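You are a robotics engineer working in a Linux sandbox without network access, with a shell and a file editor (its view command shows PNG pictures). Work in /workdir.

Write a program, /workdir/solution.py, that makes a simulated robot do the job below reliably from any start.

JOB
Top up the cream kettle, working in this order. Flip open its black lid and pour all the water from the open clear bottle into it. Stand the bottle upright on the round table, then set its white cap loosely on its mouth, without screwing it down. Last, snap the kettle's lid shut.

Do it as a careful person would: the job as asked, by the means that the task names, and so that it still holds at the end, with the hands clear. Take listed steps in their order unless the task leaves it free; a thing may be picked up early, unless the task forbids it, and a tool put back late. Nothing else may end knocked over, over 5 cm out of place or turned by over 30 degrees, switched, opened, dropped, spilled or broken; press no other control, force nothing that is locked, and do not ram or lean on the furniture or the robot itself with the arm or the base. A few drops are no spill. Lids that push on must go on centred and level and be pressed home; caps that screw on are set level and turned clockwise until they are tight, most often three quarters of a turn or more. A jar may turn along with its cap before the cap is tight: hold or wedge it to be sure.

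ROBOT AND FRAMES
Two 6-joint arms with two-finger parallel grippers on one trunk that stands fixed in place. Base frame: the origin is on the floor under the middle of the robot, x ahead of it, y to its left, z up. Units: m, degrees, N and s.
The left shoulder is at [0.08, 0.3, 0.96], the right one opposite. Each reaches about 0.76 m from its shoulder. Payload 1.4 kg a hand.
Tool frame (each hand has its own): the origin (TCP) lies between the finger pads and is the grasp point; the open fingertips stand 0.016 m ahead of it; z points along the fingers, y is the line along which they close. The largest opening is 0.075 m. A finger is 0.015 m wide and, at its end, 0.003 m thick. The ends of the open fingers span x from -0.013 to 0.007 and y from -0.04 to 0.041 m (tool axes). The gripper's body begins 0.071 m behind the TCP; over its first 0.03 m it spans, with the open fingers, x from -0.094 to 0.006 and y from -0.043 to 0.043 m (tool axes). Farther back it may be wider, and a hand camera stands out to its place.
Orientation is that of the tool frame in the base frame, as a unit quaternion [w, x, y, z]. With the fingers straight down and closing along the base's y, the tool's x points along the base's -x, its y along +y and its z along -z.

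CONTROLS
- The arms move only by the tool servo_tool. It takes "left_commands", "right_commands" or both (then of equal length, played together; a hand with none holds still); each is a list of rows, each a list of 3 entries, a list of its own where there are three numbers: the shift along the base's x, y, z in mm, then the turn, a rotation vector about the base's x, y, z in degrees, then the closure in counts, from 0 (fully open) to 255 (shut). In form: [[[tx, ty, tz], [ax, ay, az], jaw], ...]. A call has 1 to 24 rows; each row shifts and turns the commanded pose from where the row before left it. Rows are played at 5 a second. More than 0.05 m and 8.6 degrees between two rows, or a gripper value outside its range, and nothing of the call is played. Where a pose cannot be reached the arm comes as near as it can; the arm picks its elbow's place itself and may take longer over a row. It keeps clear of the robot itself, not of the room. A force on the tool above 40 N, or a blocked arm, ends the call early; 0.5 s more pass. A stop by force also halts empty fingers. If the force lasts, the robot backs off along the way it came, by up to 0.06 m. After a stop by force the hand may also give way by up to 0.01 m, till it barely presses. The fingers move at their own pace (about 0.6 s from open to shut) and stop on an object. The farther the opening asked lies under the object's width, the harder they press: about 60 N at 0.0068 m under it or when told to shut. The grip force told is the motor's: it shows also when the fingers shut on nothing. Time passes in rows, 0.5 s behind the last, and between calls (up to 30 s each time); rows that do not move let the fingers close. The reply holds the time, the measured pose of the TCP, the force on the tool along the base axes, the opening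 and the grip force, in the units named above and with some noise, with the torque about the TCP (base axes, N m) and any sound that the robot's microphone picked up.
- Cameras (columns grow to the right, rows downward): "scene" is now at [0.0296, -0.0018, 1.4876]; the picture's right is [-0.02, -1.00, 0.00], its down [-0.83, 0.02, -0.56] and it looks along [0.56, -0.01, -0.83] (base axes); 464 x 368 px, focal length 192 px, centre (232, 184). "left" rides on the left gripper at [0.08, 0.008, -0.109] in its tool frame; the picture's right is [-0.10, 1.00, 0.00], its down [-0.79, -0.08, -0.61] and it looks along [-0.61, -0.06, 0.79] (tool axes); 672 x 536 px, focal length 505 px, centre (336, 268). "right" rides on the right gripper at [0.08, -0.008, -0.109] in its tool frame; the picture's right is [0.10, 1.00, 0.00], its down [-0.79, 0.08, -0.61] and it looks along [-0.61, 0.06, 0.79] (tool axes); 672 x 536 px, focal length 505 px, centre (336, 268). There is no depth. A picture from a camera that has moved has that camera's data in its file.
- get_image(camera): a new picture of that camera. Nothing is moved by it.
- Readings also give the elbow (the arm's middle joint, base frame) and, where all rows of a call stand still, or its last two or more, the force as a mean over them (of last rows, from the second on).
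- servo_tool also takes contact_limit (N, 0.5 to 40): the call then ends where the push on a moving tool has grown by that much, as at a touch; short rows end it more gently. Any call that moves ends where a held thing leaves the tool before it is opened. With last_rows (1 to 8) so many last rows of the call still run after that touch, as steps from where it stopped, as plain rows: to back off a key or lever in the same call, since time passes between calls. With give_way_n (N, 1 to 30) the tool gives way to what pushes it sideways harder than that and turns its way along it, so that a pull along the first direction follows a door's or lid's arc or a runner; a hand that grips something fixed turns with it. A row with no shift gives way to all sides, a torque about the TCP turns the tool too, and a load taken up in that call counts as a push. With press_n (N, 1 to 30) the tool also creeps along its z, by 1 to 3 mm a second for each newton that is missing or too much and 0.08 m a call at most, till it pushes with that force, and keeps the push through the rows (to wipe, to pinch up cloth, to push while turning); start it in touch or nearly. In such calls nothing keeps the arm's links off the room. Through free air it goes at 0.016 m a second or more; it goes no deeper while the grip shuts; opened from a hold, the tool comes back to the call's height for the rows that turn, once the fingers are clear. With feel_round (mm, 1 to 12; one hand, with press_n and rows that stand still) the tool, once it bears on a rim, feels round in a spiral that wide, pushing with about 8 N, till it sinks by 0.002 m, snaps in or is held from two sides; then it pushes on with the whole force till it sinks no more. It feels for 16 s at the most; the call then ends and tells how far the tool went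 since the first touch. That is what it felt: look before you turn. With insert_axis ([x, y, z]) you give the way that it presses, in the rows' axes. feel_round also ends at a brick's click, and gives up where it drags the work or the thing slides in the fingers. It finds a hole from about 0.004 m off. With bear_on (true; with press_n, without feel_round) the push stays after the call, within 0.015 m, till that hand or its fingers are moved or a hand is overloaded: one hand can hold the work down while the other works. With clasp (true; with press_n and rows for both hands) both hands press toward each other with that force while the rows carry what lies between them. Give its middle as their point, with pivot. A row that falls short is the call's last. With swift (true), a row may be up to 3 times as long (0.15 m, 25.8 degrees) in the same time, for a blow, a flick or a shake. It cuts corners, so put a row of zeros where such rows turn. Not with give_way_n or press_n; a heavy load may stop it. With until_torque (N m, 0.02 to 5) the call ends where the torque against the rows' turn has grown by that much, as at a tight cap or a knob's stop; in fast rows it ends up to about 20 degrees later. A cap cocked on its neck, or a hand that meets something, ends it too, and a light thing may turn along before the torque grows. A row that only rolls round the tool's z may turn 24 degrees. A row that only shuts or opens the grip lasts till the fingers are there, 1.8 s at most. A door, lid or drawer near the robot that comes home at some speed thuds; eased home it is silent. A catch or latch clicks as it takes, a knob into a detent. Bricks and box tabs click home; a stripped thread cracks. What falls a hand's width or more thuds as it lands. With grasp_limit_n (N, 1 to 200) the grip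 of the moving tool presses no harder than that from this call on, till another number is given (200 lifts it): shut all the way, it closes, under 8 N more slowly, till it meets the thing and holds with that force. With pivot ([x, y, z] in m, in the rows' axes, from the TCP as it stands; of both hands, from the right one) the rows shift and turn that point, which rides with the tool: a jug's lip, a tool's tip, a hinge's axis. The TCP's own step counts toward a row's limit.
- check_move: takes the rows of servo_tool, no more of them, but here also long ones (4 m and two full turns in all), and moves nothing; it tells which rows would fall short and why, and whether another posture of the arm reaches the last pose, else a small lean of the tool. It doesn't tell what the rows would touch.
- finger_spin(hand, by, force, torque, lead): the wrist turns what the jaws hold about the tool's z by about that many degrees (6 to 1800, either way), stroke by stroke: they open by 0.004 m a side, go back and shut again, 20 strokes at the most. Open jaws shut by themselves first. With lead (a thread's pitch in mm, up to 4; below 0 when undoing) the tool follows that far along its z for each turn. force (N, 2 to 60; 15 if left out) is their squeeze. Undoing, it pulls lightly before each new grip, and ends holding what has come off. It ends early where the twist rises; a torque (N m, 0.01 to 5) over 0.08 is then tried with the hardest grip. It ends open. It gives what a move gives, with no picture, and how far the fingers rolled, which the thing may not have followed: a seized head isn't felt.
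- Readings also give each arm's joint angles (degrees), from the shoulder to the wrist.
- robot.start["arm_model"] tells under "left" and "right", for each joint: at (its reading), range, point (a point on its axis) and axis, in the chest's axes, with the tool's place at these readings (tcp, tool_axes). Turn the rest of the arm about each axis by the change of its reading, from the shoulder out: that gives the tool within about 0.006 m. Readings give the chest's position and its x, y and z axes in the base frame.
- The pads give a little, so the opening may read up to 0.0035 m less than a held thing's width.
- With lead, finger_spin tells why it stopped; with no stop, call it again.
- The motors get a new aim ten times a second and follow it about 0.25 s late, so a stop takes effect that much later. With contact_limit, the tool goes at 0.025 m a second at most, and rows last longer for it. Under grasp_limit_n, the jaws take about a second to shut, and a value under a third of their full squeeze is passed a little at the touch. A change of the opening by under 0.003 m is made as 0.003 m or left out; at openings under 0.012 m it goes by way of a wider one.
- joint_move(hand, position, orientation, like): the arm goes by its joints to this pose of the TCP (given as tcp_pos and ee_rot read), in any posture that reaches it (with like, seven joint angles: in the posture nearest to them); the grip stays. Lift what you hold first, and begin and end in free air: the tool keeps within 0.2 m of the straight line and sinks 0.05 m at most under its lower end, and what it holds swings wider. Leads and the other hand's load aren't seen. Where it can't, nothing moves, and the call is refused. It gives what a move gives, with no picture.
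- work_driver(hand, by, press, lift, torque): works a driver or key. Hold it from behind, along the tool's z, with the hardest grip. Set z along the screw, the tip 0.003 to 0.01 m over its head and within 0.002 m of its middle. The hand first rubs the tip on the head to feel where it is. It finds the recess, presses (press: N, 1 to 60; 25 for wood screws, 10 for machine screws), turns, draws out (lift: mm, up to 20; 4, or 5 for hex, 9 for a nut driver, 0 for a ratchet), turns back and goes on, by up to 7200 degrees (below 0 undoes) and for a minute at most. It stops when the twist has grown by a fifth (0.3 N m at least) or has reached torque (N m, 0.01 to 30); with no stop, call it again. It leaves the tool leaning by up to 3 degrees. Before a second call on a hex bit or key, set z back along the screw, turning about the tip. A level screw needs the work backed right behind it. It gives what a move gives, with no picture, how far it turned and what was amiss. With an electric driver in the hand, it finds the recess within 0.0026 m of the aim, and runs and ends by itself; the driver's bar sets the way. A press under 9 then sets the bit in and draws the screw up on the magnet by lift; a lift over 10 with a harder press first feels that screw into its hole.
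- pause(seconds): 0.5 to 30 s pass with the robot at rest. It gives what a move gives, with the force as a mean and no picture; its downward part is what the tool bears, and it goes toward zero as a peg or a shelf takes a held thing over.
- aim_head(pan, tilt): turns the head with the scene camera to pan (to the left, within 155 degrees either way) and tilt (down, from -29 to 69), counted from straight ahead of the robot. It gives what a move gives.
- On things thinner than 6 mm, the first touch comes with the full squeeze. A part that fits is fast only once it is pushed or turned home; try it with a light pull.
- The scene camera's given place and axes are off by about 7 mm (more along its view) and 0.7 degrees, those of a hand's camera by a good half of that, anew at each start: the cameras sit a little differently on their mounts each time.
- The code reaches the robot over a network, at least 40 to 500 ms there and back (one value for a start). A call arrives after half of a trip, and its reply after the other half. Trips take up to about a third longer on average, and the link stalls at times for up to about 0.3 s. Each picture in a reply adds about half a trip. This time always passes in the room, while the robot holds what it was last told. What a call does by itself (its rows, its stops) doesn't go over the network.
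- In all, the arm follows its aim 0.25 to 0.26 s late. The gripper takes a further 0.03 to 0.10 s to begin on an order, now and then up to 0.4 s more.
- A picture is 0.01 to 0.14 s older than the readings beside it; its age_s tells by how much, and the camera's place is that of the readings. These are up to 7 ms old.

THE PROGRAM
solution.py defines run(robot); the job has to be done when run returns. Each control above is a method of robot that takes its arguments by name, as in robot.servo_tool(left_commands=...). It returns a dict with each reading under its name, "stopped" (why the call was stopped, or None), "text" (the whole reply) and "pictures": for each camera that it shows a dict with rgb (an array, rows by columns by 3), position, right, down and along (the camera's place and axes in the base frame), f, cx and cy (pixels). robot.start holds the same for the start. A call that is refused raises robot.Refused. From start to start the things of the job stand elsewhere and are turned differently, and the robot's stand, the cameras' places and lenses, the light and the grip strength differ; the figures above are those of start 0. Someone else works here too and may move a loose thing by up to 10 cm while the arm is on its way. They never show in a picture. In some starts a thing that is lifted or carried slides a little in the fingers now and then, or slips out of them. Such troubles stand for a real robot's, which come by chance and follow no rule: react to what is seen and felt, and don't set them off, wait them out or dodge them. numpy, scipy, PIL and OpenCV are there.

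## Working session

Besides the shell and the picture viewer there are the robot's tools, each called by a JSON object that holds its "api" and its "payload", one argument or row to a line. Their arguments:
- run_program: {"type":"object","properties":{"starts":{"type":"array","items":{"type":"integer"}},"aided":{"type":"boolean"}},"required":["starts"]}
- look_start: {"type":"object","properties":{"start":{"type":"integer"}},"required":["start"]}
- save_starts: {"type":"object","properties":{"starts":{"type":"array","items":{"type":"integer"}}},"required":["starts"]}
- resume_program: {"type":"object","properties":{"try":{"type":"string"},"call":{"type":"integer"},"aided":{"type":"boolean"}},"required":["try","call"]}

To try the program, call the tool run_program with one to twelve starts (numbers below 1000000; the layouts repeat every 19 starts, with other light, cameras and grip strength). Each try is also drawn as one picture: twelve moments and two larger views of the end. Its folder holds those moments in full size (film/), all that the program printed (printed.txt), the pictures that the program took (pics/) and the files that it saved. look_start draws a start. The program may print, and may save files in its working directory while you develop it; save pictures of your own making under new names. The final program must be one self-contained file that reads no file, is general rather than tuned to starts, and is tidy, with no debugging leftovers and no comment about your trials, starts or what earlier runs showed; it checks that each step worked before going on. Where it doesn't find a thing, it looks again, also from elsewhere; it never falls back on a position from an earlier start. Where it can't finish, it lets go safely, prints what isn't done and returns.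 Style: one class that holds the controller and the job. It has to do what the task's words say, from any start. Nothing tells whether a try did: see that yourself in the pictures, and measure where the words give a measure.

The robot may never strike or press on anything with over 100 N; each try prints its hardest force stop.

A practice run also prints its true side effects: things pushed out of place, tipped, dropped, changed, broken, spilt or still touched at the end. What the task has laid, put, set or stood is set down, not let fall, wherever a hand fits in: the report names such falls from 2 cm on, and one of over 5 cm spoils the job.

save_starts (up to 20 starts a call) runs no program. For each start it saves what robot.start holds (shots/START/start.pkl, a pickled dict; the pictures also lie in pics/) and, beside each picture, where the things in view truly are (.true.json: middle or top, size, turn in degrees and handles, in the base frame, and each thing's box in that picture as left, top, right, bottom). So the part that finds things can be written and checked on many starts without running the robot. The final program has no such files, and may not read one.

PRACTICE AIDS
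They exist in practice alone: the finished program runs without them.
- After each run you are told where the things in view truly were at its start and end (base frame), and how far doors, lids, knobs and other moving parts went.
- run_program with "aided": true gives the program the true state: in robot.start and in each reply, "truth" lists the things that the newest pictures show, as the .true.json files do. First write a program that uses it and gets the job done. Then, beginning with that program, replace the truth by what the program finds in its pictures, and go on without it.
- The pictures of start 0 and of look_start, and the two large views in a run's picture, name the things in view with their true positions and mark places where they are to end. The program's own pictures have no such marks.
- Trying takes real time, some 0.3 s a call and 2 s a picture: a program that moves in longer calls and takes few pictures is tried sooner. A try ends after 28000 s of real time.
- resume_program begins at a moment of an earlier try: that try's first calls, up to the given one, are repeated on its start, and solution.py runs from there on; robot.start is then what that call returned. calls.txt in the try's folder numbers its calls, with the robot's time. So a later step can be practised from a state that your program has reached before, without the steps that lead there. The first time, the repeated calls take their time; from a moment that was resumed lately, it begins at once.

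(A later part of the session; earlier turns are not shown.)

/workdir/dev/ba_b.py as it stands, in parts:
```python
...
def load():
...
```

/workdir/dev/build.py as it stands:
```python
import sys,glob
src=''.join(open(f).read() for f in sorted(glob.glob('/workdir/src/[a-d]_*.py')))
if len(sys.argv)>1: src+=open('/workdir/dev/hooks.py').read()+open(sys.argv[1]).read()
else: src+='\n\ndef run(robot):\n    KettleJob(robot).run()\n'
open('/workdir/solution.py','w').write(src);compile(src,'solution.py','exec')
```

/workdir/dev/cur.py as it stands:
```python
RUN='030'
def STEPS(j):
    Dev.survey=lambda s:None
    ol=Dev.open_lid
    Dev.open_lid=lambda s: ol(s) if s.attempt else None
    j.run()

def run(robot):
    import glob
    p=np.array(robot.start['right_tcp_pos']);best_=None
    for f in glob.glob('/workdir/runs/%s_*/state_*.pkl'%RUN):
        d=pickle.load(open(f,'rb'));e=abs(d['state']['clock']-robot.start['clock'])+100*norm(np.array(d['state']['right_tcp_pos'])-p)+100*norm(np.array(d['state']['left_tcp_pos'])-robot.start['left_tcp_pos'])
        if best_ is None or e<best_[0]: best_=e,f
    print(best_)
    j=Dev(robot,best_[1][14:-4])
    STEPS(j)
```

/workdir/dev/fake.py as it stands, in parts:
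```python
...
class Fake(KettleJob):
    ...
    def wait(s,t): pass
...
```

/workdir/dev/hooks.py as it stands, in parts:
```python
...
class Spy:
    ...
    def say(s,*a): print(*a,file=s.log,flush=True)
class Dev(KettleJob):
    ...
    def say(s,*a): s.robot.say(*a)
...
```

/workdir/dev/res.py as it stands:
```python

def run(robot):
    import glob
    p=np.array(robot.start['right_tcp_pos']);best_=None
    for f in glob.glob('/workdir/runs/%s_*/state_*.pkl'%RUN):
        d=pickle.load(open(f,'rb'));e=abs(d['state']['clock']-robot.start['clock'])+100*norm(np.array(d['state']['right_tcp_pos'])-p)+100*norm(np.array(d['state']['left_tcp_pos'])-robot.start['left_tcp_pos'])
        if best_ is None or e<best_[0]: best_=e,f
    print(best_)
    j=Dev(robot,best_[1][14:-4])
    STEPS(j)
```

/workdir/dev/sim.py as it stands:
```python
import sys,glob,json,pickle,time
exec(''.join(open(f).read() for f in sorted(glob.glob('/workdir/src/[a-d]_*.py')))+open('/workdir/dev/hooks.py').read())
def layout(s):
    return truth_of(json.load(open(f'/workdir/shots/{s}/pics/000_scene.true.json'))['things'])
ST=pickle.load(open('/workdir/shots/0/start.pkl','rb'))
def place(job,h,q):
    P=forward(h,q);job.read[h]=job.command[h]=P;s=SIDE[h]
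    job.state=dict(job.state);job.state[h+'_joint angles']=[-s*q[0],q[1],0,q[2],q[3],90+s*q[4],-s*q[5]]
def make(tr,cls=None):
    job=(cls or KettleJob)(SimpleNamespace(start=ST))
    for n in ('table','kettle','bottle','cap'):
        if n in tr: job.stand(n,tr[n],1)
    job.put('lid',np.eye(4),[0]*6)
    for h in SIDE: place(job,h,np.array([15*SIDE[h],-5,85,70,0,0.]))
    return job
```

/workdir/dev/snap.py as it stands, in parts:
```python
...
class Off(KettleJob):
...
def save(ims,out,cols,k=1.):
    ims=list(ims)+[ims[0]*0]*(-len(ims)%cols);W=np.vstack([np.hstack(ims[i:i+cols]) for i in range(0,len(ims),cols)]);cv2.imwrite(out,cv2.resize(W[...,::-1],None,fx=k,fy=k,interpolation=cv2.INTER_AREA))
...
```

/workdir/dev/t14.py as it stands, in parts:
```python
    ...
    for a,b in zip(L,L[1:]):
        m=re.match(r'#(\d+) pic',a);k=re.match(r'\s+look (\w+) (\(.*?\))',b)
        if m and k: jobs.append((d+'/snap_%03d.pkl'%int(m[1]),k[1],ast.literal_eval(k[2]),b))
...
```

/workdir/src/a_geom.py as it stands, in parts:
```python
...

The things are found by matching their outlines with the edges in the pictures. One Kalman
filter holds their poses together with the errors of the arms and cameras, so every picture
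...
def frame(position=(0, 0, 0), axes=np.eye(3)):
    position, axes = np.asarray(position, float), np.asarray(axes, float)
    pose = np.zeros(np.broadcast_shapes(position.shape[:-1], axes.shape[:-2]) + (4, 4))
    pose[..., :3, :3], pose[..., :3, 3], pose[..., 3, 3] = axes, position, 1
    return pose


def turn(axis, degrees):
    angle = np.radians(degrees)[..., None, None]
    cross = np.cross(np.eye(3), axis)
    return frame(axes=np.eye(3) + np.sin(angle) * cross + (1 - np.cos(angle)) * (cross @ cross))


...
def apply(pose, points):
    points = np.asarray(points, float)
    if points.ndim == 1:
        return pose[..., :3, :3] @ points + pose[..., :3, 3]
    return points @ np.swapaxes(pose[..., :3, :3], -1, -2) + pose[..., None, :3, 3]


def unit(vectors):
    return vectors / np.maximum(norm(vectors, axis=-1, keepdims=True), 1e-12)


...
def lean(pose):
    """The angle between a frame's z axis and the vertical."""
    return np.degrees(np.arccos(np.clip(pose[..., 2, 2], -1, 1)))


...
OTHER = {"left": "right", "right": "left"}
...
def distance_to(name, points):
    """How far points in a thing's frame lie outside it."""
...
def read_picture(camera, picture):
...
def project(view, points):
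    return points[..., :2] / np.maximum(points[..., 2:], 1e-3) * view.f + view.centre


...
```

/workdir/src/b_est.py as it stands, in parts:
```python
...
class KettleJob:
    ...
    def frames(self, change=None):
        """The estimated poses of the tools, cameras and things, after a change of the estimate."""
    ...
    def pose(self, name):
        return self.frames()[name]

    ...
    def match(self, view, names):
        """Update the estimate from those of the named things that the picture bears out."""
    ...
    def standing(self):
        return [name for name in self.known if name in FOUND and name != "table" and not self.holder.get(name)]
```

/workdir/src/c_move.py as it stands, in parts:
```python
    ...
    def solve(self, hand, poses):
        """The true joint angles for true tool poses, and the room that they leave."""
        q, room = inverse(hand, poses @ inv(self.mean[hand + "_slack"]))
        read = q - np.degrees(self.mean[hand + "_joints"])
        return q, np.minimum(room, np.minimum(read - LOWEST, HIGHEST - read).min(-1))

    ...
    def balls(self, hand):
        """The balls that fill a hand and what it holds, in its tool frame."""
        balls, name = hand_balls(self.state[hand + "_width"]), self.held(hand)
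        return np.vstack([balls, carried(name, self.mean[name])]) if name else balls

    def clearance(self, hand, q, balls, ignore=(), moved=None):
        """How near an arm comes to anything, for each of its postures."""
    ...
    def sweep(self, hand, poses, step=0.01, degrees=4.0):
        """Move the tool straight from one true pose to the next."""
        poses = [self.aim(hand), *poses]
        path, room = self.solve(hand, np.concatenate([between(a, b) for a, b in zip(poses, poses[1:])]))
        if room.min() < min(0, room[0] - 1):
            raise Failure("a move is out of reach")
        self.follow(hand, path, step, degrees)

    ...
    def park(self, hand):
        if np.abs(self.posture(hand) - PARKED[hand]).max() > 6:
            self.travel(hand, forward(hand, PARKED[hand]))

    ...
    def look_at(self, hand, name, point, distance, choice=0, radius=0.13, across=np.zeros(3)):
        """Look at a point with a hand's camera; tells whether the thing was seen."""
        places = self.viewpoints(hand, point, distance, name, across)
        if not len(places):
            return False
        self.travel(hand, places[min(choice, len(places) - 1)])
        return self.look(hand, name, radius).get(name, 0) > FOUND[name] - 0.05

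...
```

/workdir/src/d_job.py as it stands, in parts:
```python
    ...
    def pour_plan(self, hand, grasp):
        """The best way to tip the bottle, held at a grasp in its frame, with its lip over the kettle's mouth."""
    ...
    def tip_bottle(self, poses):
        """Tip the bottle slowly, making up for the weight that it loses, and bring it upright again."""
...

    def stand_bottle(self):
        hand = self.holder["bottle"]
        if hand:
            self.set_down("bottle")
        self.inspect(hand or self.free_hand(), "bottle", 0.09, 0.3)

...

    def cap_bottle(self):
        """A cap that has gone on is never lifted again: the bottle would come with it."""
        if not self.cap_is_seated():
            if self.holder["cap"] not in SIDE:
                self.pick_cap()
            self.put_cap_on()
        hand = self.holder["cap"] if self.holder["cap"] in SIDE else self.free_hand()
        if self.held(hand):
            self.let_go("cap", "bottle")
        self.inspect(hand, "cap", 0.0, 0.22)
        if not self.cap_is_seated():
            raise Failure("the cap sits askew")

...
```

View /workdir/runs/040_start38/film.png

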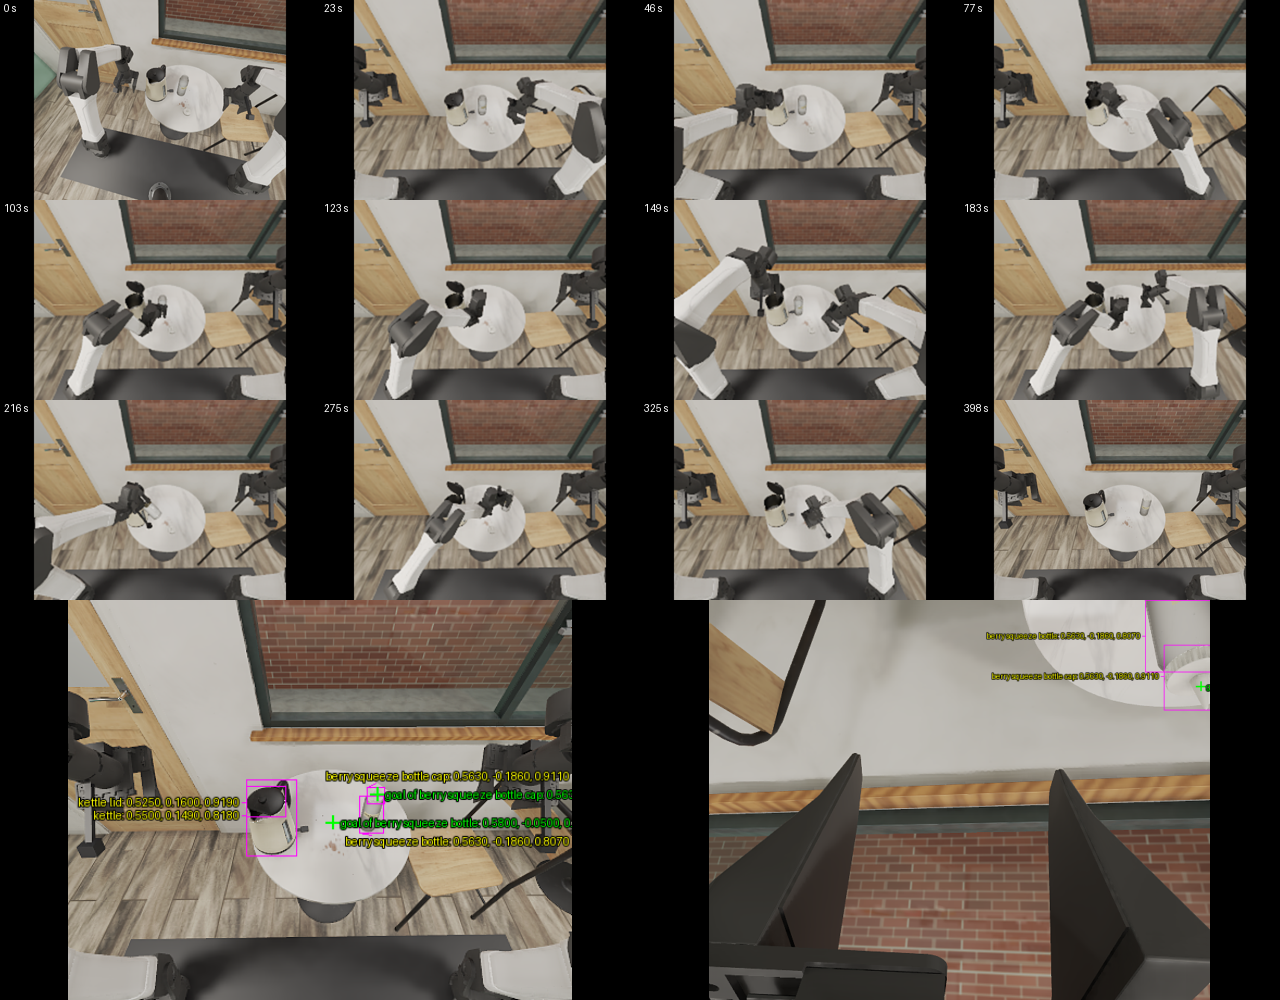

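```bash
cd /workdir/dev; python3 - <<'EOF'
from snap import *
last=None
for f in sorted(glob.glob('/workdir/runs/040_start38/snap_*.pkl')):
    j=Off(f);T={t['name']:t for t in j.truth}
    s=(T['kettle']['centre'],T['kettle']['yaw'],T['berry squeeze bottle']['centre'],T['berry squeeze bottle']['tilt'],T['berry squeeze bottle']['yaw'])
    if s!=last: print(f[-7:-4],j.cam,s)
    last=s
EOF
awk '/== pick_bottle89/{f=1} f' ../runs/040_start38/trace.txt | grep -v weigh | cut -c1-200 | sed -n 1,60p
```

```text
001 left ([0.56, 0.148, 0.818], -14.0, [0.57, -0.023, 0.807], 0, -56.0)
056 right ([0.56, 0.148, 0.818], -14.0, [0.566, -0.022, 0.845], 2, -55.0)
063 scene ([0.56, 0.148, 0.818], -14.0, [0.566, 0.004, 0.807], 0, -47.0)
088 right ([0.557, 0.149, 0.818], -17.0, [0.556, -0.001, 0.82], 6, -50.0)
093 right ([0.55, 0.149, 0.818], -22.0, [0.475, 0.02, 0.913], 1, -31.0)
098 scene ([0.55, 0.149, 0.818], -22.0, [0.446, 0.031, 0.91], 0, -39.0)
128 right ([0.55, 0.149, 0.818], -22.0, [0.443, 0.032, 0.915], 1, -39.0)
132 right ([0.55, 0.149, 0.818], -22.0, [0.558, -0.188, 0.873], 0, -101.0)
148 left ([0.55, 0.149, 0.818], -22.0, [0.563, -0.184, 0.807], 0, -101.0)
187 right ([0.55, 0.149, 0.818], -22.0, [0.563, -0.186, 0.807], 0, -101.0)
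== pick_bottle89 after call 89
>> bring_to_kettle
   pour_plan left 0.113 2.86 0.4s
#90 t189.6 servo_tool left n8 p[0.471 0.015 0.937] F[ 5.  -4.7 -5.7] T[-0.05  0.01 -0.1 ] w0.0616 g59.5   
      lag 22.7 mm 4.7 deg [ -1.145   0.643 -22.687] q [-52.  28. 112. -36.  66. -10.] dq [ 0.2  2.  -0.2  3.1 -1.3 -0.2]
   off before [ 4.098 -3.443  1.94   0.274  0.668  0.649] base [ 2.323 -2.91  -4.307]
#91 t190.8 servo_tool left n3 p[0.469 0.017 0.939] F[ 1.7 -2.7 -4.5] T[ 0.01  0.1  -0.05] w0.0616 g58.9   
      lag 24.6 mm 4.8 deg [ -0.928   1.082 -24.556] q [-52.  28. 113. -37.  67. -10.] dq [ 0.2  2.3 -0.2  2.9 -1.1 -0.1]
   off after [ 2.037 -0.734  1.    -0.051  0.066  0.128] base [ 0.909 -0.5   -2.148]
#92 t194.6 servo_tool right n16 p[ 0.469 -0.137  0.967] F[-1.5  0.   0.7] T[-0.1   0.09  0.  ] w0.0749 g0.1   
#93 pic right
   look right ('bottle', 0.13) table:0.45 kettle:0.50 lid:0.63 bottle:0.62 | jump right 6.9/0.6 bottle 10.0/1.1 | err kettle[10. -2.  0.] bottle[9. 4. 3.] cap[3. 2. 0.] lid 82.0 82.0
#94 t199.3 servo_tool right n16 p[ 0.364 -0.37   1.093] F[4.5 0.  4.4] T[ 0.   -0.1  -0.02] w0.0749 g0.1   
   hold change [ 7.411  0.673  3.742  0.405 -0.966 -0.   ] grasp [-0.008  0.001  0.109] tilt 1.0749388240329203 1
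#95 pic scene
   look scene ('kettle',) table:0.94 cap:0.47 kettle:0.85 lid:0.74 | jump kettle 9.9/8.4 lid 25.4/8.4 | err kettle[2. 3. 0.] bottle[9. 4. 3.] cap[3. 2. 0.] lid 82.0 82.0
   pour_plan left 0.109 2.92 0.4s
#96 t202.4 servo_tool left n4 p[0.445 0.026 0.936] F[ 4.7 -6.4 -6.3] T[0.14 0.09 0.04] w0.0616 g59.0   
      lag 25.4 mm 5.5 deg [ -1.523   4.969 -24.913] q [-53.  21. 125. -45.  59.  -7.] dq [ 0.2  2.2 -0.1  3.1 -0.2  0.2]
   off before [ 1.086 -2.856  4.112 -0.485  0.164  0.493] base [ 4.305 -2.235 -1.648]
#97 t203.6 servo_tool left n3 p[0.442 0.028 0.937] F[ 2.7 -3.1 -5.9] T[0.09 0.03 0.06] w0.0616 g59.5   
      lag 26.3 mm 5.9 deg [ -1.939   4.886 -25.732] q [-53.  21. 126. -46.  59.  -7.] dq [ 0.2  2.2 -0.1  3.5 -0.4  0.3]
   off after [ 1.057 -0.665  0.543  0.081  0.135  0.443] base [ 0.482 -0.609 -1.119]
#98 pic scene
   look scene ('kettle',) table:0.93 bottle:0.36 cap:0.48 kettle:0.87 lid:0.75 | jump bottle 1.6/0.1 | err kettle[2. 3. 0.] bottle[7. 2. 2.] cap[3. 2. 0.] lid 82.0 82.0
<< bring_to_kettle  86.8s
== bring_to_kettle98 after call 98
#99 t208.4 servo_tool left n16 p[0.462 0.067 0.955] F[-0.1 -0.5 -6.1] T[ 0.06 -0.12  0.03] w0.0616 g59.4   
      lag 36.4 mm 6.8 deg [-10.669   5.935 -34.337] q [-37.   6. 123. -14.  30. -42.] dq [-0.2  2.   1.2  3.   0.1  1. ]
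#100 t209.8 pause right n0 p[ 0.364 -0.371  1.093] F[2.5 0.7 1.6] T[ 0.   -0.04  0.03] w0.0749 g0.1   
#101 t211.3 servo_tool left n5 p[0.463 0.073 0.958] F[-0.2 -0.1 -6.6] T[ 0.11 -0.13  0.03] w0.0616 g58.9   
      lag 39.2 mm 7.2 deg [-11.707   6.923 -36.751] q [-33.   4. 122. -10.  22. -47.] dq [-0.4  2.1  1.1  3.4  0.7  1. ]
#102 t212.7 pause right n0 p[ 0.364 -0.371  1.092] F[1.7 0.3 1.9] T[-0.03 -0.08  0.04] w0.0749 g0.1   
#103 t214.3 servo_tool left n5 p[0.465 0.077 0.965] F[ 0.5 -0.8 -5.6] T[ 0.08 -0.15  0.01] w0.0616 g58.8   
      lag 39.3 mm 7.1 deg [-12.129   7.397 -36.65 ] q [-30.   3. 121.  -7.  15. -51.] dq [-0.4  1.8  1.4  3.4  0.8  1.2]
#104 t215.7 pause right n0 p[ 0.364 -0.371  1.092] F[ 1.9 -0.2  2. ] T[ 0.01 -0.03  0.04] w0.0749 g0.1   
#105 t217.5 servo_tool left n6 p[0.464 0.08  0.97 ] F[-0.3 -0.8 -5.8] T[ 0.09 -0.16  0.02] w0.0616 g59.0   
      lag 38.1 mm 6.5 deg [-11.82    6.676 -35.567] q [-26.   3. 119.  -3.   6. -56.] dq [-0.4  1.7  1.5  2.9  1.   1.3]
#106 t218.8 pause right n0 p[ 0.363 -0.371  1.092] F[2.  0.9 1.9] T[0.   0.   0.01] w0.0749 g0.1   
#107 t220.6 servo_tool left n6 p[0.464 0.083 0.976] F[-1.2 -1.1 -4.9] T[ 0.16 -0.13  0.03] w0.0616 g59.1   
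      lag 34.7 mm 6.0 deg [-10.945   6.104 -32.324] q [-23.   3. 118.   0.  -3. -61.] dq [-0.4  1.4  1.5  2.8  1.4  1.3]
#108 t222.0 pause right n0 p[ 0.363 -0.371  1.092] F[2.2 0.3 1.6] T[ 0.   -0.06  0.02] w0.0749 g0.1   
#109 t223.8 servo_tool left n6 p[0.464 0.086 0.985] F[-4.2  1.1 -5.9] T[ 0.16 -0.17  0.04] w0.0616 g59.4   
      lag 26.8 mm 4.9 deg [ -9.381   5.705 -24.394] q [-19.   4. 117.   2. -11. -65.] dq [-0.6  0.5  1.3  2.6  2.3  1.1]
#110 t225.2 pause right n0 p[ 0.363 -0.371  1.092] F[1.  0.1 1.8] T[ 0.01 -0.03  0.02] w0.0749 g0.0   
#111 t226.9 servo_tool left n6 p[0.461 0.089 0.987] F[-4.5  1.4 -3.1] T[ 0.14 -0.09  0.02] w0.0616 g58.9   
      lag 21.1 mm 3.6 deg [ -7.919   4.46  -19.008] q [-16.   6. 116.   4. -20. -69.] dq [-0.4  0.2  1.4  1.9  2.   0.9]
#112 t228.3 pause right n0 p[ 0.363 -0.371  1.092] F[0.9 0.4 0.7] T[ 0.01 -0.07  0.09] w0.0749 g0.1   
#113 t229.9 servo_tool left n5 p[0.464 0.092 0.998] F[-4.2 -0.2 -2.4] T[ 0.08 -0.1   0.  ] w0.0616 g57.5   
#114 t231.3 pause right n0 p[ 0.363 -0.371  1.092] F[ 1.  -0.1  1.4] T[ 0.03 -0.03  0.05] w0.0749 g0.1   
#115 t232.9 servo_tool left n5 p[0.464 0.097 1.006] F[-3.2 -0.2 -2.1] T[ 0.05 -0.06 -0.04] w0.0612 g55.8   
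#116 t234.3 pause right n0 p[ 0.363 -0.371  1.092] F[0.8 0.5 1. ] T[-0.02 -0.08  0.  ] w0.0749 g0.1   
#117 t235.8 servo_tool left n5 p[0.464 0.101 1.009] F[-6.9 -1.  -1.7] T[ 0.05 -0.08  0.11] w0.0608 g54.4   
#118 t237.2 pause right n0 p[ 0.363 -0.371  1.092] F[ 2.9 -0.2  0.7] T[-0.02 -0.03  0.03] w0.0749 g0.1   
#119 t238.8 servo_tool left n5 p[0.467 0.107 1.013] F[-4.5 -0.3 -2.1] T[ 0.02 -0.11  0.03] w0.0608 g55.1   
#120 t240.2 pause right n0 p[ 0.363 -0.371  1.092] F[ 1.6 -0.1  1.5] T[-0.03  0.    0.09] w0.0749 g0.0   
#121 t241.9 servo_tool left n5 p[0.469 0.113 1.02 ] F[-2.4 -0.8  0.6] T[0.06 0.07 0.1 ] w0.0608 g55.0   
#122 t243.2 pause right n0 p[ 0.363 -0.371  1.092] F[1.1 0.7 1.5] T[ 0.01 -0.01 -0.01] w0.0749 g0.1   
#123 t244.8 servo_tool left n5 p[0.472 0.119 1.024] F[ 0.4  0.8 -0.7] T[ 0.01  0.02 -0.05] w0.0608 g54.6   
#124 t246.2 pause right n0 p[ 0.363 -0.371  1.092] F[ 1.1 -0.7  1.7] T[ 0.02 -0.08  0.03] w0.0749 g0.0   
```

```bash
cd /workdir/dev; cat > mv.py <<'EOF'

class Mv(Dev):
    """the estimate is displaced, as if the thing had been moved after it was last seen"""
    blind=None
    def shove(s,name,tag,blind=False):
        if tag not in EVENTS: return
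        EVENTS.remove(tag)
        for _ in range(500):
            a=RNG.uniform(0,6.28);d=RNG.uniform(.04,.1);P=s.frames()
            P[name]=frame([d*np.cos(a),d*np.sin(a),0])@P[name]
            pairs=[(x,y) for x,y in (('kettle','bottle'),('kettle','cap'),('bottle','cap')) if x in s.standing() and y in s.standing() and name in (x,y)]
            if norm((P[name]-P['table'])[:2,3])<(.2 if name=='kettle' else .24) and all(distance_to(x,apply(inv(P[x]),P[y][:3,3]+.03*Z))>.06 for x,y in pairs): break
        s.mean[name]=P[name];print('SHOVE',tag,name,round(-d*np.cos(a),3),round(-d*np.sin(a),3));s.say('SHOVE',tag,name)
        if blind: s.blind=name
    def look(s,camera,target=None,*a):
        if s.blind: return {target:1.}
        return super().look(camera,target,*a)
    def approach(s,*a): s.blind=None;super().approach(*a)
    def withdraw(s): s.blind=None;super().withdraw()
    def plan_opening(s): s.shove('kettle','A',RNG.uniform()<.6);return super().plan_opening()
    def pick_bottle(s): s.shove('bottle','B',RNG.uniform()<.6);super().pick_bottle()
    def pick_cap(s): s.shove('cap','C',RNG.uniform()<.6);super().pick_cap()
    def bring_to_kettle(s): s.shove('kettle','D');return super().bring_to_kettle()
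    def put_cap_on(s): s.shove('bottle','E');super().put_cap_on()
    def shut_lid(s): s.shove('kettle','F');super().shut_lid()

def run(robot):
    global RNG,EVENTS
    RNG=np.random.default_rng(int(np.array(robot.start['pictures']['scene']['rgb']).sum()))
    EVENTS=[list('ACE'),list('BCF'),list('ABF'),list('BDE')][RNG.integers(4)]
    Mv(robot).run()
EOF
python3 build.py mv.py
```

```text
(no output)
```

{"api": "run_program", "payload": {
  "starts": [58,59,62,63,66,67],
  "aided": true
}}

```text
start 58: the program ran to its end; ended at 383 s after 203 calls; force stops 0; side effects: none; picture: runs/041_start58/film.png
truly, at the start (base frame, m): kettle lid middle [0.552, 0.07, 0.919], turned to -0.0 degrees (shut 0.0, open 82.0); berry squeeze bottle middle [0.668, -0.191, 0.807], turned -146.0 degrees; kettle middle [0.561, 0.097, 0.818], turned 74.0 degrees; second bistro table top top [0.63, -0.05, 0.72], turned 0.0 degrees; berry squeeze bottle cap middle [0.429, -0.17, 0.745], turned 0.0 degrees
truly, at the end (base frame, m): kettle lid middle [0.552, 0.07, 0.919], turned to -0.0 degrees (shut 0.0, open 82.0); berry squeeze bottle middle [0.581, -0.215, 0.807], turned -137.0 degrees; kettle middle [0.561, 0.097, 0.818], turned 74.0 degrees; second bistro table top top [0.63, -0.05, 0.72], turned 0.0 degrees; berry squeeze bottle cap middle [0.581, -0.215, 0.911], turned -20.0 degrees
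truly, parts that move: kettle lid turns from 0 (shut) to 82 (open) degrees: -0 at the start, -0 to 82 on the way, -0 at the end; kettle switch turns from 0 (shut) to 14 (open) degrees: -0 at the start, -0 to -0 on the way, 0 at the end
SHOVE A kettle 0.003 -0.049
Trying to open the kettle's lid: the kettle has been moved.
SHOVE C cap -0.059 0.008
Trying to set the cap on the bottle: the cap is not in front of the hand.
SHOVE E bottle 0.068 0.027
Trying to set the cap on the bottle: the bottle has been moved.
The kettle is topped up and shut, and the bottle stands on the table with its cap on.

start 59: the program ran to its end; ended at 417 s after 210 calls; force stops 0; side effects: none; picture: runs/041_start59/film.png
truly, at the start (base frame, m): kettle lid middle [0.505, 0.128, 0.919], turned to -0.0 degrees (shut 0.0, open 82.0); berry squeeze bottle middle [0.606, -0.153, 0.807], turned 36.0 degrees; kettle middle [0.504, 0.156, 0.818], turned 93.0 degrees; second bistro table top top [0.53, -0.05, 0.72], turned 0.0 degrees; berry squeeze bottle cap middle [0.434, -0.17, 0.745], turned 0.0 degrees; kettle switch middle [0.6, 0.185, 0.742], turned to -0.0 degrees (shut 0.0, open 14.0)
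truly, at the end (base frame, m): kettle lid middle [0.506, 0.129, 0.919], turned to -0.0 degrees (shut 0.0, open 82.0); berry squeeze bottle middle [0.578, -0.097, 0.807], turned 55.0 degrees; kettle middle [0.505, 0.157, 0.818], turned 93.0 degrees; second bistro table top top [0.53, -0.05, 0.72], turned 0.0 degrees; berry squeeze bottle cap middle [0.578, -0.097, 0.911], turned 3.0 degrees
truly, parts that move: kettle lid turns from 0 (shut) to 82 (open) degrees: -0 at the start, -0 to 82 on the way, -0 at the end; kettle switch turns from 0 (shut) to 14 (open) degrees: -0 at the start, -0 to -0 on the way, 0 at the end
SHOVE A kettle 0.004 0.089
Trying to open the kettle's lid: the kettle has been moved.
SHOVE B bottle 0.065 -0.028
Trying to pour the water into the kettle: the bottle is not in front of the hand.
SHOVE F kettle -0.031 0.03
Trying to shut the kettle's lid: the kettle has been moved.
The kettle is topped up and shut, and the bottle stands on the table with its cap on.

start 62: the program ran to its end; ended at 378 s after 201 calls; force stops 0; side effects: none; picture: runs/041_start62/film.png
truly, at the start (base frame, m): kettle lid middle [0.551, 0.132, 0.919], turned to -0.0 degrees (shut 0.0, open 82.0); berry squeeze bottle middle [0.538, -0.138, 0.807], turned -5.0 degrees; kettle middle [0.559, 0.159, 0.818], turned 73.0 degrees; second bistro table top top [0.58, 0.0, 0.72], turned 0.0 degrees; berry squeeze bottle cap middle [0.42, -0.186, 0.745], turned 0.0 degrees; kettle switch middle [0.659, 0.153, 0.742], turned to -0.0 degrees (shut 0.0, open 14.0)
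truly, at the end (base frame, m): kettle lid middle [0.551, 0.133, 0.919], turned to -0.0 degrees (shut 0.0, open 82.0); berry squeeze bottle middle [0.535, -0.077, 0.807], turned 12.0 degrees; kettle middle [0.559, 0.16, 0.818], turned 73.0 degrees; second bistro table top top [0.58, 0.0, 0.72], turned 0.0 degrees; berry squeeze bottle cap middle [0.535, -0.077, 0.911], turned -3.0 degrees
truly, parts that move: kettle lid turns from 0 (shut) to 82 (open) degrees: -0 at the start, -0 to 82 on the way, -0 at the end; kettle switch turns from 0 (shut) to 14 (open) degrees: -0 at the start, -0 to -0 on the way, 0 at the end
SHOVE A kettle 0.064 0.074
Trying to open the kettle's lid: the kettle has been moved.
SHOVE C cap -0.068 0.014
Trying to set the cap on the bottle: the cap has been moved.
SHOVE E bottle 0.057 0.013
Trying to set the cap on the bottle: the bottle has been moved.
The kettle is topped up and shut, and the bottle stands on the table with its cap on.

start 63: the program ran to its end; ended at 368 s after 189 calls; force stops 0; side effects: none; picture: runs/041_start63/film.png
truly, at the start (base frame, m): kettle lid middle [0.495, 0.015, 0.919], turned to -0.0 degrees (shut 0.0, open 82.0); berry squeeze bottle middle [0.598, -0.184, 0.807], turned 134.0 degrees; kettle middle [0.52, 0.027, 0.818], turned 27.0 degrees; second bistro table top top [0.53, -0.05, 0.72], turned 0.0 degrees; berry squeeze bottle cap middle [0.37, -0.252, 0.745], turned 0.0 degrees; kettle switch middle [0.585, -0.048, 0.742], turned to -0.0 degrees (shut 0.0, open 14.0)
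truly, at the end (base frame, m): kettle lid middle [0.495, 0.014, 0.919], turned to -0.0 degrees (shut 0.0, open 82.0); berry squeeze bottle middle [0.543, -0.217, 0.807], turned 139.0 degrees; kettle middle [0.52, 0.027, 0.818], turned 27.0 degrees; berry squeeze bottle cap middle [0.543, -0.217, 0.911], turned 15.0 degrees
truly, parts that move: kettle lid turns from 0 (shut) to 82 (open) degrees: -0 at the start, -0 to 82 on the way, -0 at the end; kettle switch turns from 0 (shut) to 14 (open) degrees: -0 at the start, -0 to -0 on the way, 0 at the end
SHOVE B bottle 0.07 0.028
Trying to pour the water into the kettle: the bottle has been moved.
SHOVE D kettle 0.032 0.032
SHOVE E bottle 0.012 -0.045
Trying to set the cap on the bottle: the bottle has been moved.
The kettle is topped up and shut, and the bottle stands on the table with its cap on.

start 66: the program ran to its end; ended at 478 s after 215 calls; force stops 0; side effects: none; picture: runs/041_start66/film.png
truly, at the start (base frame, m): kettle lid middle [0.485, 0.113, 0.919], turned to -0.0 degrees (shut 0.0, open 82.0); berry squeeze bottle middle [0.584, -0.083, 0.807], turned 163.0 degrees; kettle middle [0.503, 0.134, 0.818], turned 50.0 degrees; second bistro table top top [0.58, 0.0, 0.72], turned 0.0 degrees; berry squeeze bottle cap middle [0.381, -0.12, 0.745], turned 0.0 degrees
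truly, at the end (base frame, m): kettle lid middle [0.485, 0.113, 0.919], turned to -0.0 degrees (shut 0.0, open 82.0); berry squeeze bottle middle [0.565, -0.165, 0.807], turned 151.0 degrees; kettle middle [0.503, 0.134, 0.818], turned 50.0 degrees; second bistro table top top [0.58, 0.0, 0.72], turned 0.0 degrees; berry squeeze bottle cap middle [0.565, -0.165, 0.911], turned -11.0 degrees
truly, parts that move: kettle lid turns from 0 (shut) to 82 (open) degrees: -0 at the start, -0 to 82 on the way, -0 at the end; kettle switch turns from 0 (shut) to 14 (open) degrees: -0 at the start, -0 to -0 on the way, 0 at the end
SHOVE A kettle 0.057 -0.015
Trying to open the kettle's lid: the kettle is not in front of the hand.
SHOVE B bottle -0.076 0.005
Trying to pour the water into the kettle: the bottle has been moved.
SHOVE F kettle 0.021 0.085
Trying to shut the kettle's lid: the kettle has been moved.
The kettle is topped up and shut, and the bottle stands on the table with its cap on.

start 67: the program ran to its end; ended at 379 s after 203 calls; force stops 0; side effects: none; picture: runs/041_start67/film.png
truly, at the start (base frame, m): kettle lid middle [0.571, 0.162, 0.919], turned to -0.0 degrees (shut 0.0, open 82.0); berry squeeze bottle middle [0.559, -0.043, 0.807], turned 134.0 degrees; kettle middle [0.583, 0.188, 0.818], turned 67.0 degrees; second bistro table top top [0.58, 0.05, 0.72], turned 0.0 degrees; berry squeeze bottle cap middle [0.371, -0.07, 0.745], turned 0.0 degrees
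truly, at the end (base frame, m): kettle lid middle [0.571, 0.163, 0.919], turned to -0.0 degrees (shut 0.0, open 82.0); berry squeeze bottle middle [0.536, -0.118, 0.807], turned 117.0 degrees; kettle middle [0.583, 0.188, 0.818], turned 66.0 degrees; second bistro table top top [0.58, 0.05, 0.72], turned 0.0 degrees; berry squeeze bottle cap middle [0.536, -0.118, 0.911], turned -15.0 degrees
truly, parts that move: kettle lid turns from 0 (shut) to 82 (open) degrees: -0 at the start, -0 to 82 on the way, -0 at the end; kettle switch turns from 0 (shut) to 14 (open) degrees: -0 at the start, -0 to -0 on the way, 0 at the end
SHOVE B bottle -0.073 -0.063
Trying to pour the water into the kettle: the bottle is not in front of the hand.
SHOVE C cap -0.049 -0.034
Trying to set the cap on the bottle: the cap has been moved.
SHOVE F kettle 0.044 0.026
Trying to shut the kettle's lid: the kettle has been moved.
The kettle is topped up and shut, and the bottle stands on the table with its cap on.
```

```bash
cd /workdir/dev; python3 - <<'EOF'
from snap import *
import re
ims=[]
for d in ('040_start60','040_start69','040_start74'):
    L=open(f'/workdir/runs/{d}/trace.txt').read().split('\n')
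    ph=None;picks={}
    for a,b in zip(L,L[1:]):
        if a.startswith('>> ') and a.split()[1] in('pick_bottle','stand_bottle','cap_bottle'): ph=a.split()[1]
        m=re.match(r'#(\d+) pic',a)
        if m and "'bottle'" in b and ph in('pick_bottle','stand_bottle'): picks.setdefault(ph,[]).append(int(m[1]))
    for n in (picks['pick_bottle'][1],picks['stand_bottle'][0],picks['stand_bottle'][-1]):
        j=Off(f'/workdir/runs/{d}/snap_{n:03d}.pkl');im=np.array(j.pic['rgb'],np.uint8)[::-1,::-1].copy()
        cv2.putText(im,f'{d} #{n}',(10,25),0,.8,(255,0,0),2);ims.append(im)
save(ims,'/tmp/w.png',3,.75)
EOF
```

```text
(no output)
```

View /tmp/w.png

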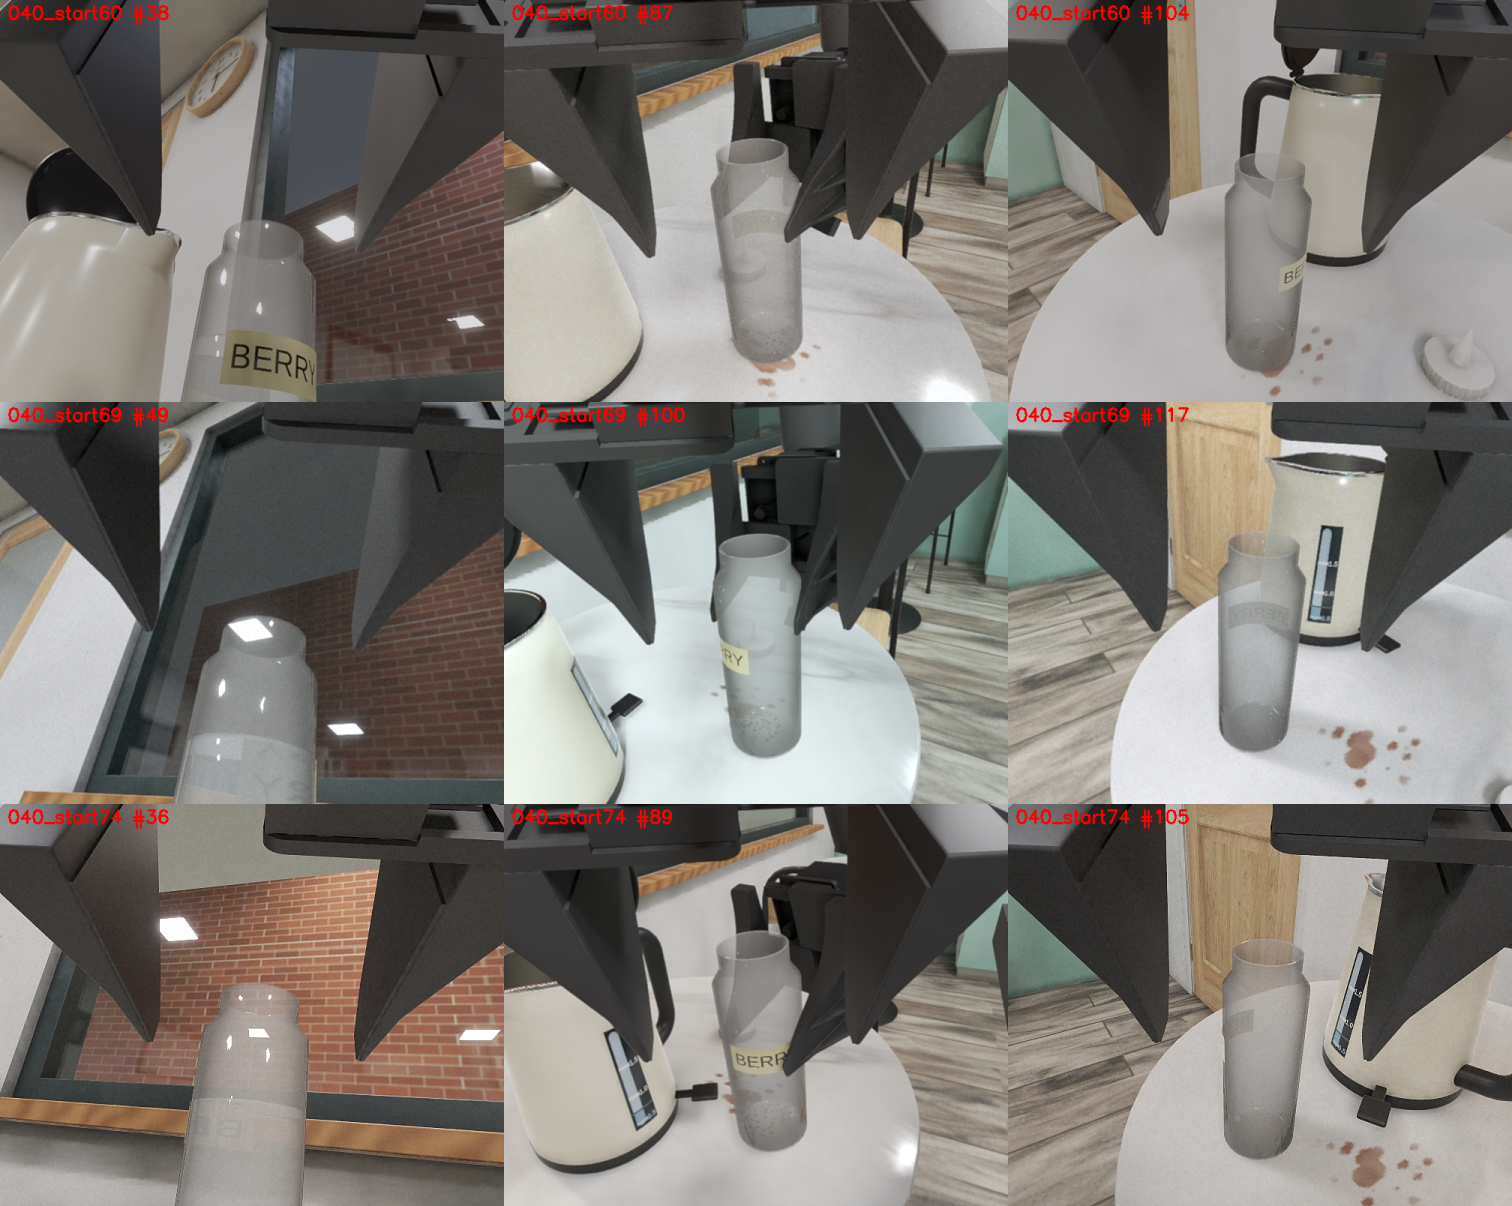

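```bash
cd /workdir/dev; python3 - <<'EOF'
from snap import *
import re
ims=[]
for d in ('040_start60','040_start69','040_start74','040_start42','041_start63','041_start66','041_start58','041_start59'):
    L=open(f'/workdir/runs/{d}/trace.txt').read().split('\n')
    ph=None;picks={};tilt=0
    for a,b in zip(L,L[1:]):
        if a.startswith('>> ') and a.split()[1] in('pick_bottle','stand_bottle','cap_bottle'): ph=a.split()[1]
        m=re.match(r'#(\d+) pic',a)
        if m and "'bottle'" in b and ph in('pick_bottle','stand_bottle'): picks.setdefault(ph,[]).append(int(m[1]))
    st=pickle.load(open(sorted(glob.glob(f'/workdir/runs/{d}/state_bring*'))[-1],'rb'))
    k=Off(f'/workdir/runs/{d}/snap_001.pkl');k.__dict__.update(st);h=k.holder['bottle'];p=k.pour_plan(h,inv(k.mean['bottle']));tilt=lean(p.base@p.poses[-1]@k.mean['bottle'])
    for n in (picks['stand_bottle'][0],):
        j=Off(f'/workdir/runs/{d}/snap_{n:03d}.pkl');v=read_picture(j.cam,j.pic);c=project(v,apply(inv(j.pose(j.cam+'_camera'))@j.pose('bottle'),.012*Z)).astype(int)
        im=np.pad(np.array(j.pic['rgb'],np.uint8),((100,100),(100,100),(0,0)))[c[1]+30:c[1]+170,c[0]+30:c[0]+170][::-1,::-1]
        im=cv2.resize(im,None,fx=2.8,fy=2.8,interpolation=cv2.INTER_CUBIC);im=np.clip((im-np.median(im))*2.5+128,0,255).astype(np.uint8)
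        cv2.putText(im,f'{d} {tilt:.0f}',(10,25),0,.8,(255,0,0),2);ims.append(im)
save(ims,'/tmp/w.png',4,1)
EOF
```

```text
(no output)
```

View /tmp/w.png

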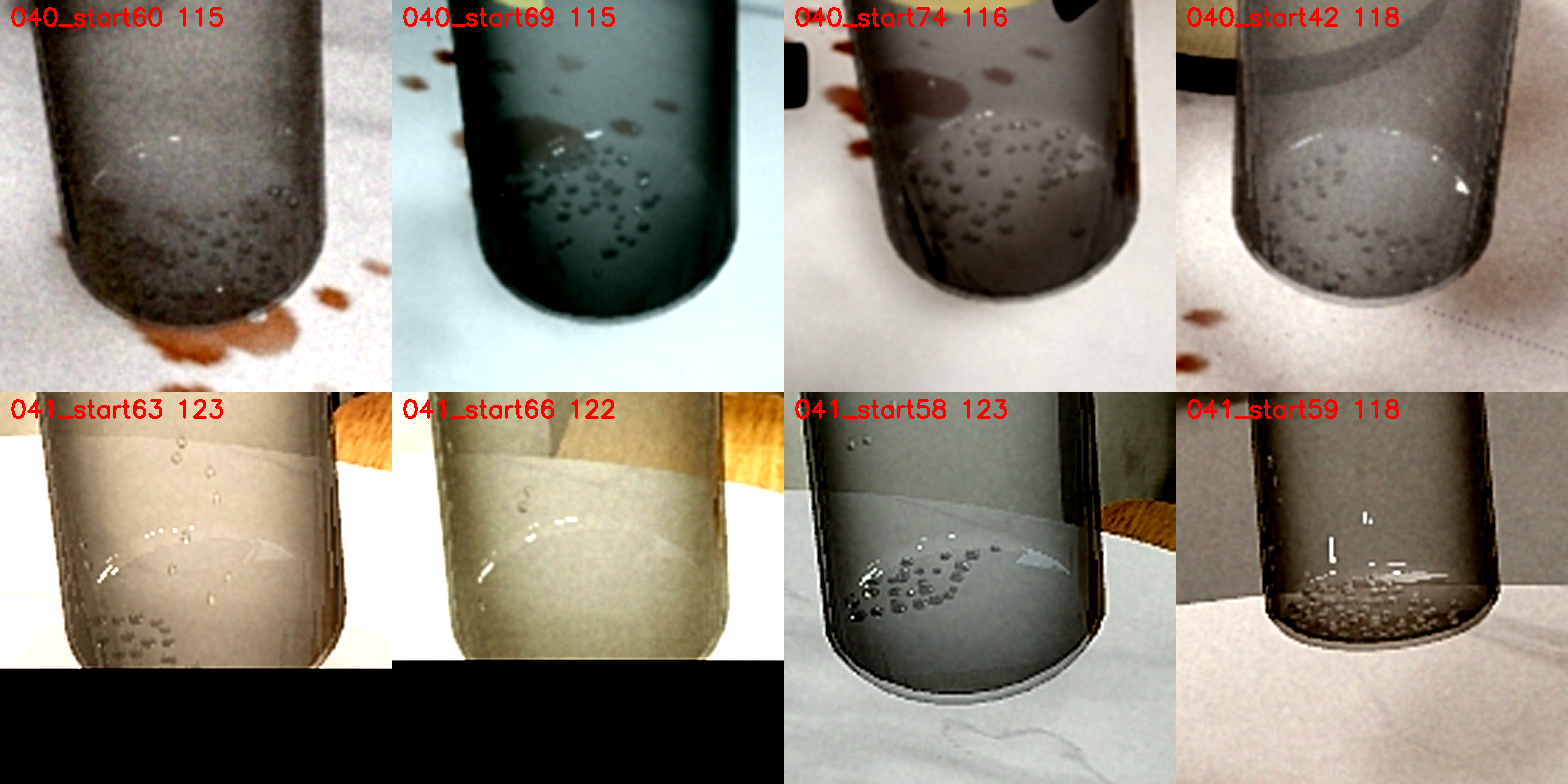

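```bash
cd /workdir/dev; ls ../runs/041_start59/state*; grep -n -A14 '<< bring_to_kettle' ../runs/041_start59/trace.txt | head -5; awk '/<< bring_to_kettle/{f=1} /<< pour/{f=0} f' ../runs/041_start59/trace.txt | grep -v weigh | cut -c1-150 | tail -22
cat > r3.py <<'EOF'
RUN='041'
def STEPS(j):
    hand=j.holder['bottle'];w=OTHER[hand]
    plan=j.pour_plan(hand,inv(j.mean['bottle']));poses=plan.base@plan.poses
    print('tilt',lean(poses@j.mean['bottle']))
    def shot(tag):
        j.look_at(w,'bottle',apply(j.pose('bottle'),.02*Z),.2)
        v=j.view;c=project(v,apply(inv(j.pose(w+'_camera'))@j.pose('bottle'),.006*Z)).astype(int)
        im=np.pad(np.array(j.robot.pic['rgb'],np.uint8),((150,150),(150,150),(0,0)))[c[1]+40:c[1]+260,c[0]+40:c[0]+260][::-1,::-1]
        im=cv2.resize(im,None,fx=2.4,fy=2.4,interpolation=cv2.INTER_CUBIC);im=np.clip((im-np.median(im))*2.5+128,0,255).astype(np.uint8)
        cv2.putText(im,tag,(10,25),0,.8,(255,0,0),2);cv2.imwrite(f'drop_{j.robot.n:03d}.png',im[...,::-1]);j.park(w)
    def again(extra,hold,shake=0):
        top=poses[-1]@j.mean['bottle'];lip=apply(top,(0,0,BOTTLE_HEIGHT));ax=unit(np.cross(Z,top[:3,2]))
        more=frame(lip)@turn(ax,extra)@frame(-lip)@poses[-1]
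        j.sweep(hand,poses[1:],0.02,5)
        if extra:
            print('room',j.solve(hand,more)[1],'gap',j.clearance(hand,j.solve(hand,more)[0],j.balls(hand)));j.sweep(hand,[more],0.01,2.5)
        j.wait(hold);print('lean',lean(j.pose('bottle')))
        j.sweep(hand,poses[::-1],0.02,6);j.wait(3);shot(f'+{extra} {hold}s')
    j.tip_bottle(poses);j.wait(3);shot('as is')
    again(0,15);again(8,4);again(14,4)
EOF
cat r3.py res.py > cur.py; python3 build.py cur.py
```

```text
../runs/041_start59/state_bring_to_kettle91.pkl
../runs/041_start59/state_cap_bottle179.pkl
../runs/041_start59/state_open_lid50.pkl
../runs/041_start59/state_open_lid68.pkl
../runs/041_start59/state_pick_bottle85.pkl
../runs/041_start59/state_pick_cap155.pkl
../runs/041_start59/state_pour120.pkl
../runs/041_start59/state_shut_lid203.pkl
../runs/041_start59/state_stand_bottle140.pkl
../runs/041_start59/state_survey15.pkl
../runs/041_start59/state_withdraw187.pkl
../runs/041_start59/state_withdraw207.pkl
../runs/041_start59/state_withdraw210.pkl
../runs/041_start59/state_withdraw22.pkl
../runs/041_start59/state_withdraw58.pkl
187:<< bring_to_kettle  47.2s
188-== bring_to_kettle91 after call 91
189-#92 t194.6 servo_tool right n17 p[0.581 0.047 0.927] F[-0.8 -1.  -3.9] T[ 0.11  0.03 -0.05] w0.0612 g55.0   
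190-      lag 46.1 mm 7.2 deg [ -8.701  -7.341 -44.687] q [ 29.  41.  75.   2.  32. -51.] dq [-0.2  2.8  0.6  3.1 -0.   1.2]
191-#93 t196.0 pause right n0 p[0.581 0.047 0.927] F[ 3.4  1.3 -5.7] T[0.16 0.07 0.  ] w0.0612 g55.1   
#104 t213.7 servo_tool right n5 p[0.561 0.057 0.98 ] F[ 0.7 -0.2 -3.1] T[0.12 0.2  0.02] w0.0612 g54.7   
      lag 43.4 mm 6.8 deg [ -6.917  -4.454 -42.606] q [ 43.  35.  80.   1. -13. -77.] dq [-0.2  2.   0.7  4.1  1.4  1.7]
#105 t215.2 pause right n0 p[0.561 0.057 0.98 ] F[ 3.3  1.6 -3.9] T[0.1  0.19 0.03] w0.0612 g54.6   
#106 t216.8 servo_tool right n5 p[0.558 0.057 0.993] F[ 0.8 -0.1 -3.1] T[0.12 0.13 0.04] w0.0611 g54.5   
      lag 33.4 mm 5.3 deg [ -5.143  -3.789 -32.744] q [ 45.  35.  80.  -0. -20. -81.] dq [-0.2  1.4  0.8  3.3  1.2  1.4]
#107 t218.2 pause right n0 p[0.558 0.057 0.993] F[ 2.   1.4 -3. ] T[0.04 0.19 0.01] w0.0611 g54.3   
#108 t220.1 servo_tool right n6 p[0.553 0.06  1.014] F[ 1.3  0.9 -0.9] T[0.   0.08 0.02] w0.0611 g53.5   
      lag 13.2 mm 2.5 deg [ -2.587  -2.889 -12.589] q [ 47.  36.  79.   1. -27. -86.] dq [-0.2  0.1  0.5  2.   0.9  1. ]
#109 t221.7 pause right n0 p[0.553 0.061 1.015] F[-2.  -1.9 -1.4] T[0.01 0.11 0.05] w0.0607 g52.8   
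#110 t223.6 servo_tool right n6 p[0.547 0.063 1.018] F[-0.9 -1.7  0.2] T[-0.01  0.07  0.03] w0.0606 g51.0   
#111 t225.1 pause right n0 p[0.547 0.063 1.018] F[-0.9 -2.   0.7] T[0.   0.08 0.  ] w0.0604 g50.7   
#112 t226.9 servo_tool right n6 p[0.54  0.068 1.016] F[ -5.3 -10.   -1.2] T[0.08 0.   0.1 ] w0.0604 g50.9   
#113 t228.3 pause right n0 p[0.54  0.069 1.017] F[-4.  -4.7 -1. ] T[0.01 0.08 0.07] w0.0604 g51.2   
#114 t230.4 servo_tool right n6 p[0.536 0.076 1.026] F[-2.4 -5.  -0.7] T[-0.02  0.05  0.03] w0.0604 g50.9   
#115 t231.8 pause right n0 p[0.536 0.076 1.026] F[-2.4 -4.2 -0.4] T[-0.01  0.07  0.01] w0.0604 g51.4   
#116 t236.4 pause right n0 p[0.535 0.076 1.026] F[-3.1 -4.4 -0.6] T[0.04 0.06 0.03] w0.0604 g50.6   
#117 t241.5 servo_tool right n22 p[0.613 0.017 0.929] F[-8.8 -3.1  2.2] T[-0.06  0.07  0.  ] w0.0592 g55.2   
#118 t245.2 servo_tool left n13 p[0.494 0.074 1.045] F[-5.9  4.4 -3.2] T[0.   0.04 0.04] w0.0748 g0.1   
#119 pic left
   look left ('bottle', 0.13) table:0.82 bottle:0.82 | jump left 1.0/0.2 bottle 4.8/0.4 | err kettle[5. 8. 0.] bottle[ 7. 10.  0.] cap[8. 8. 0.] lid 8
#120 t250.4 servo_tool left n17 p[0.359 0.371 1.095] F[-1.7 -2.  -3.5] T[ 0.02 -0.02  0.08] w0.0748 g0.0   
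   hold change [ 3.319  0.536  0.594  0.126 -0.364 -0.   ] grasp [-0.005 -0.001  0.111] tilt 0.904704184450175 1
```

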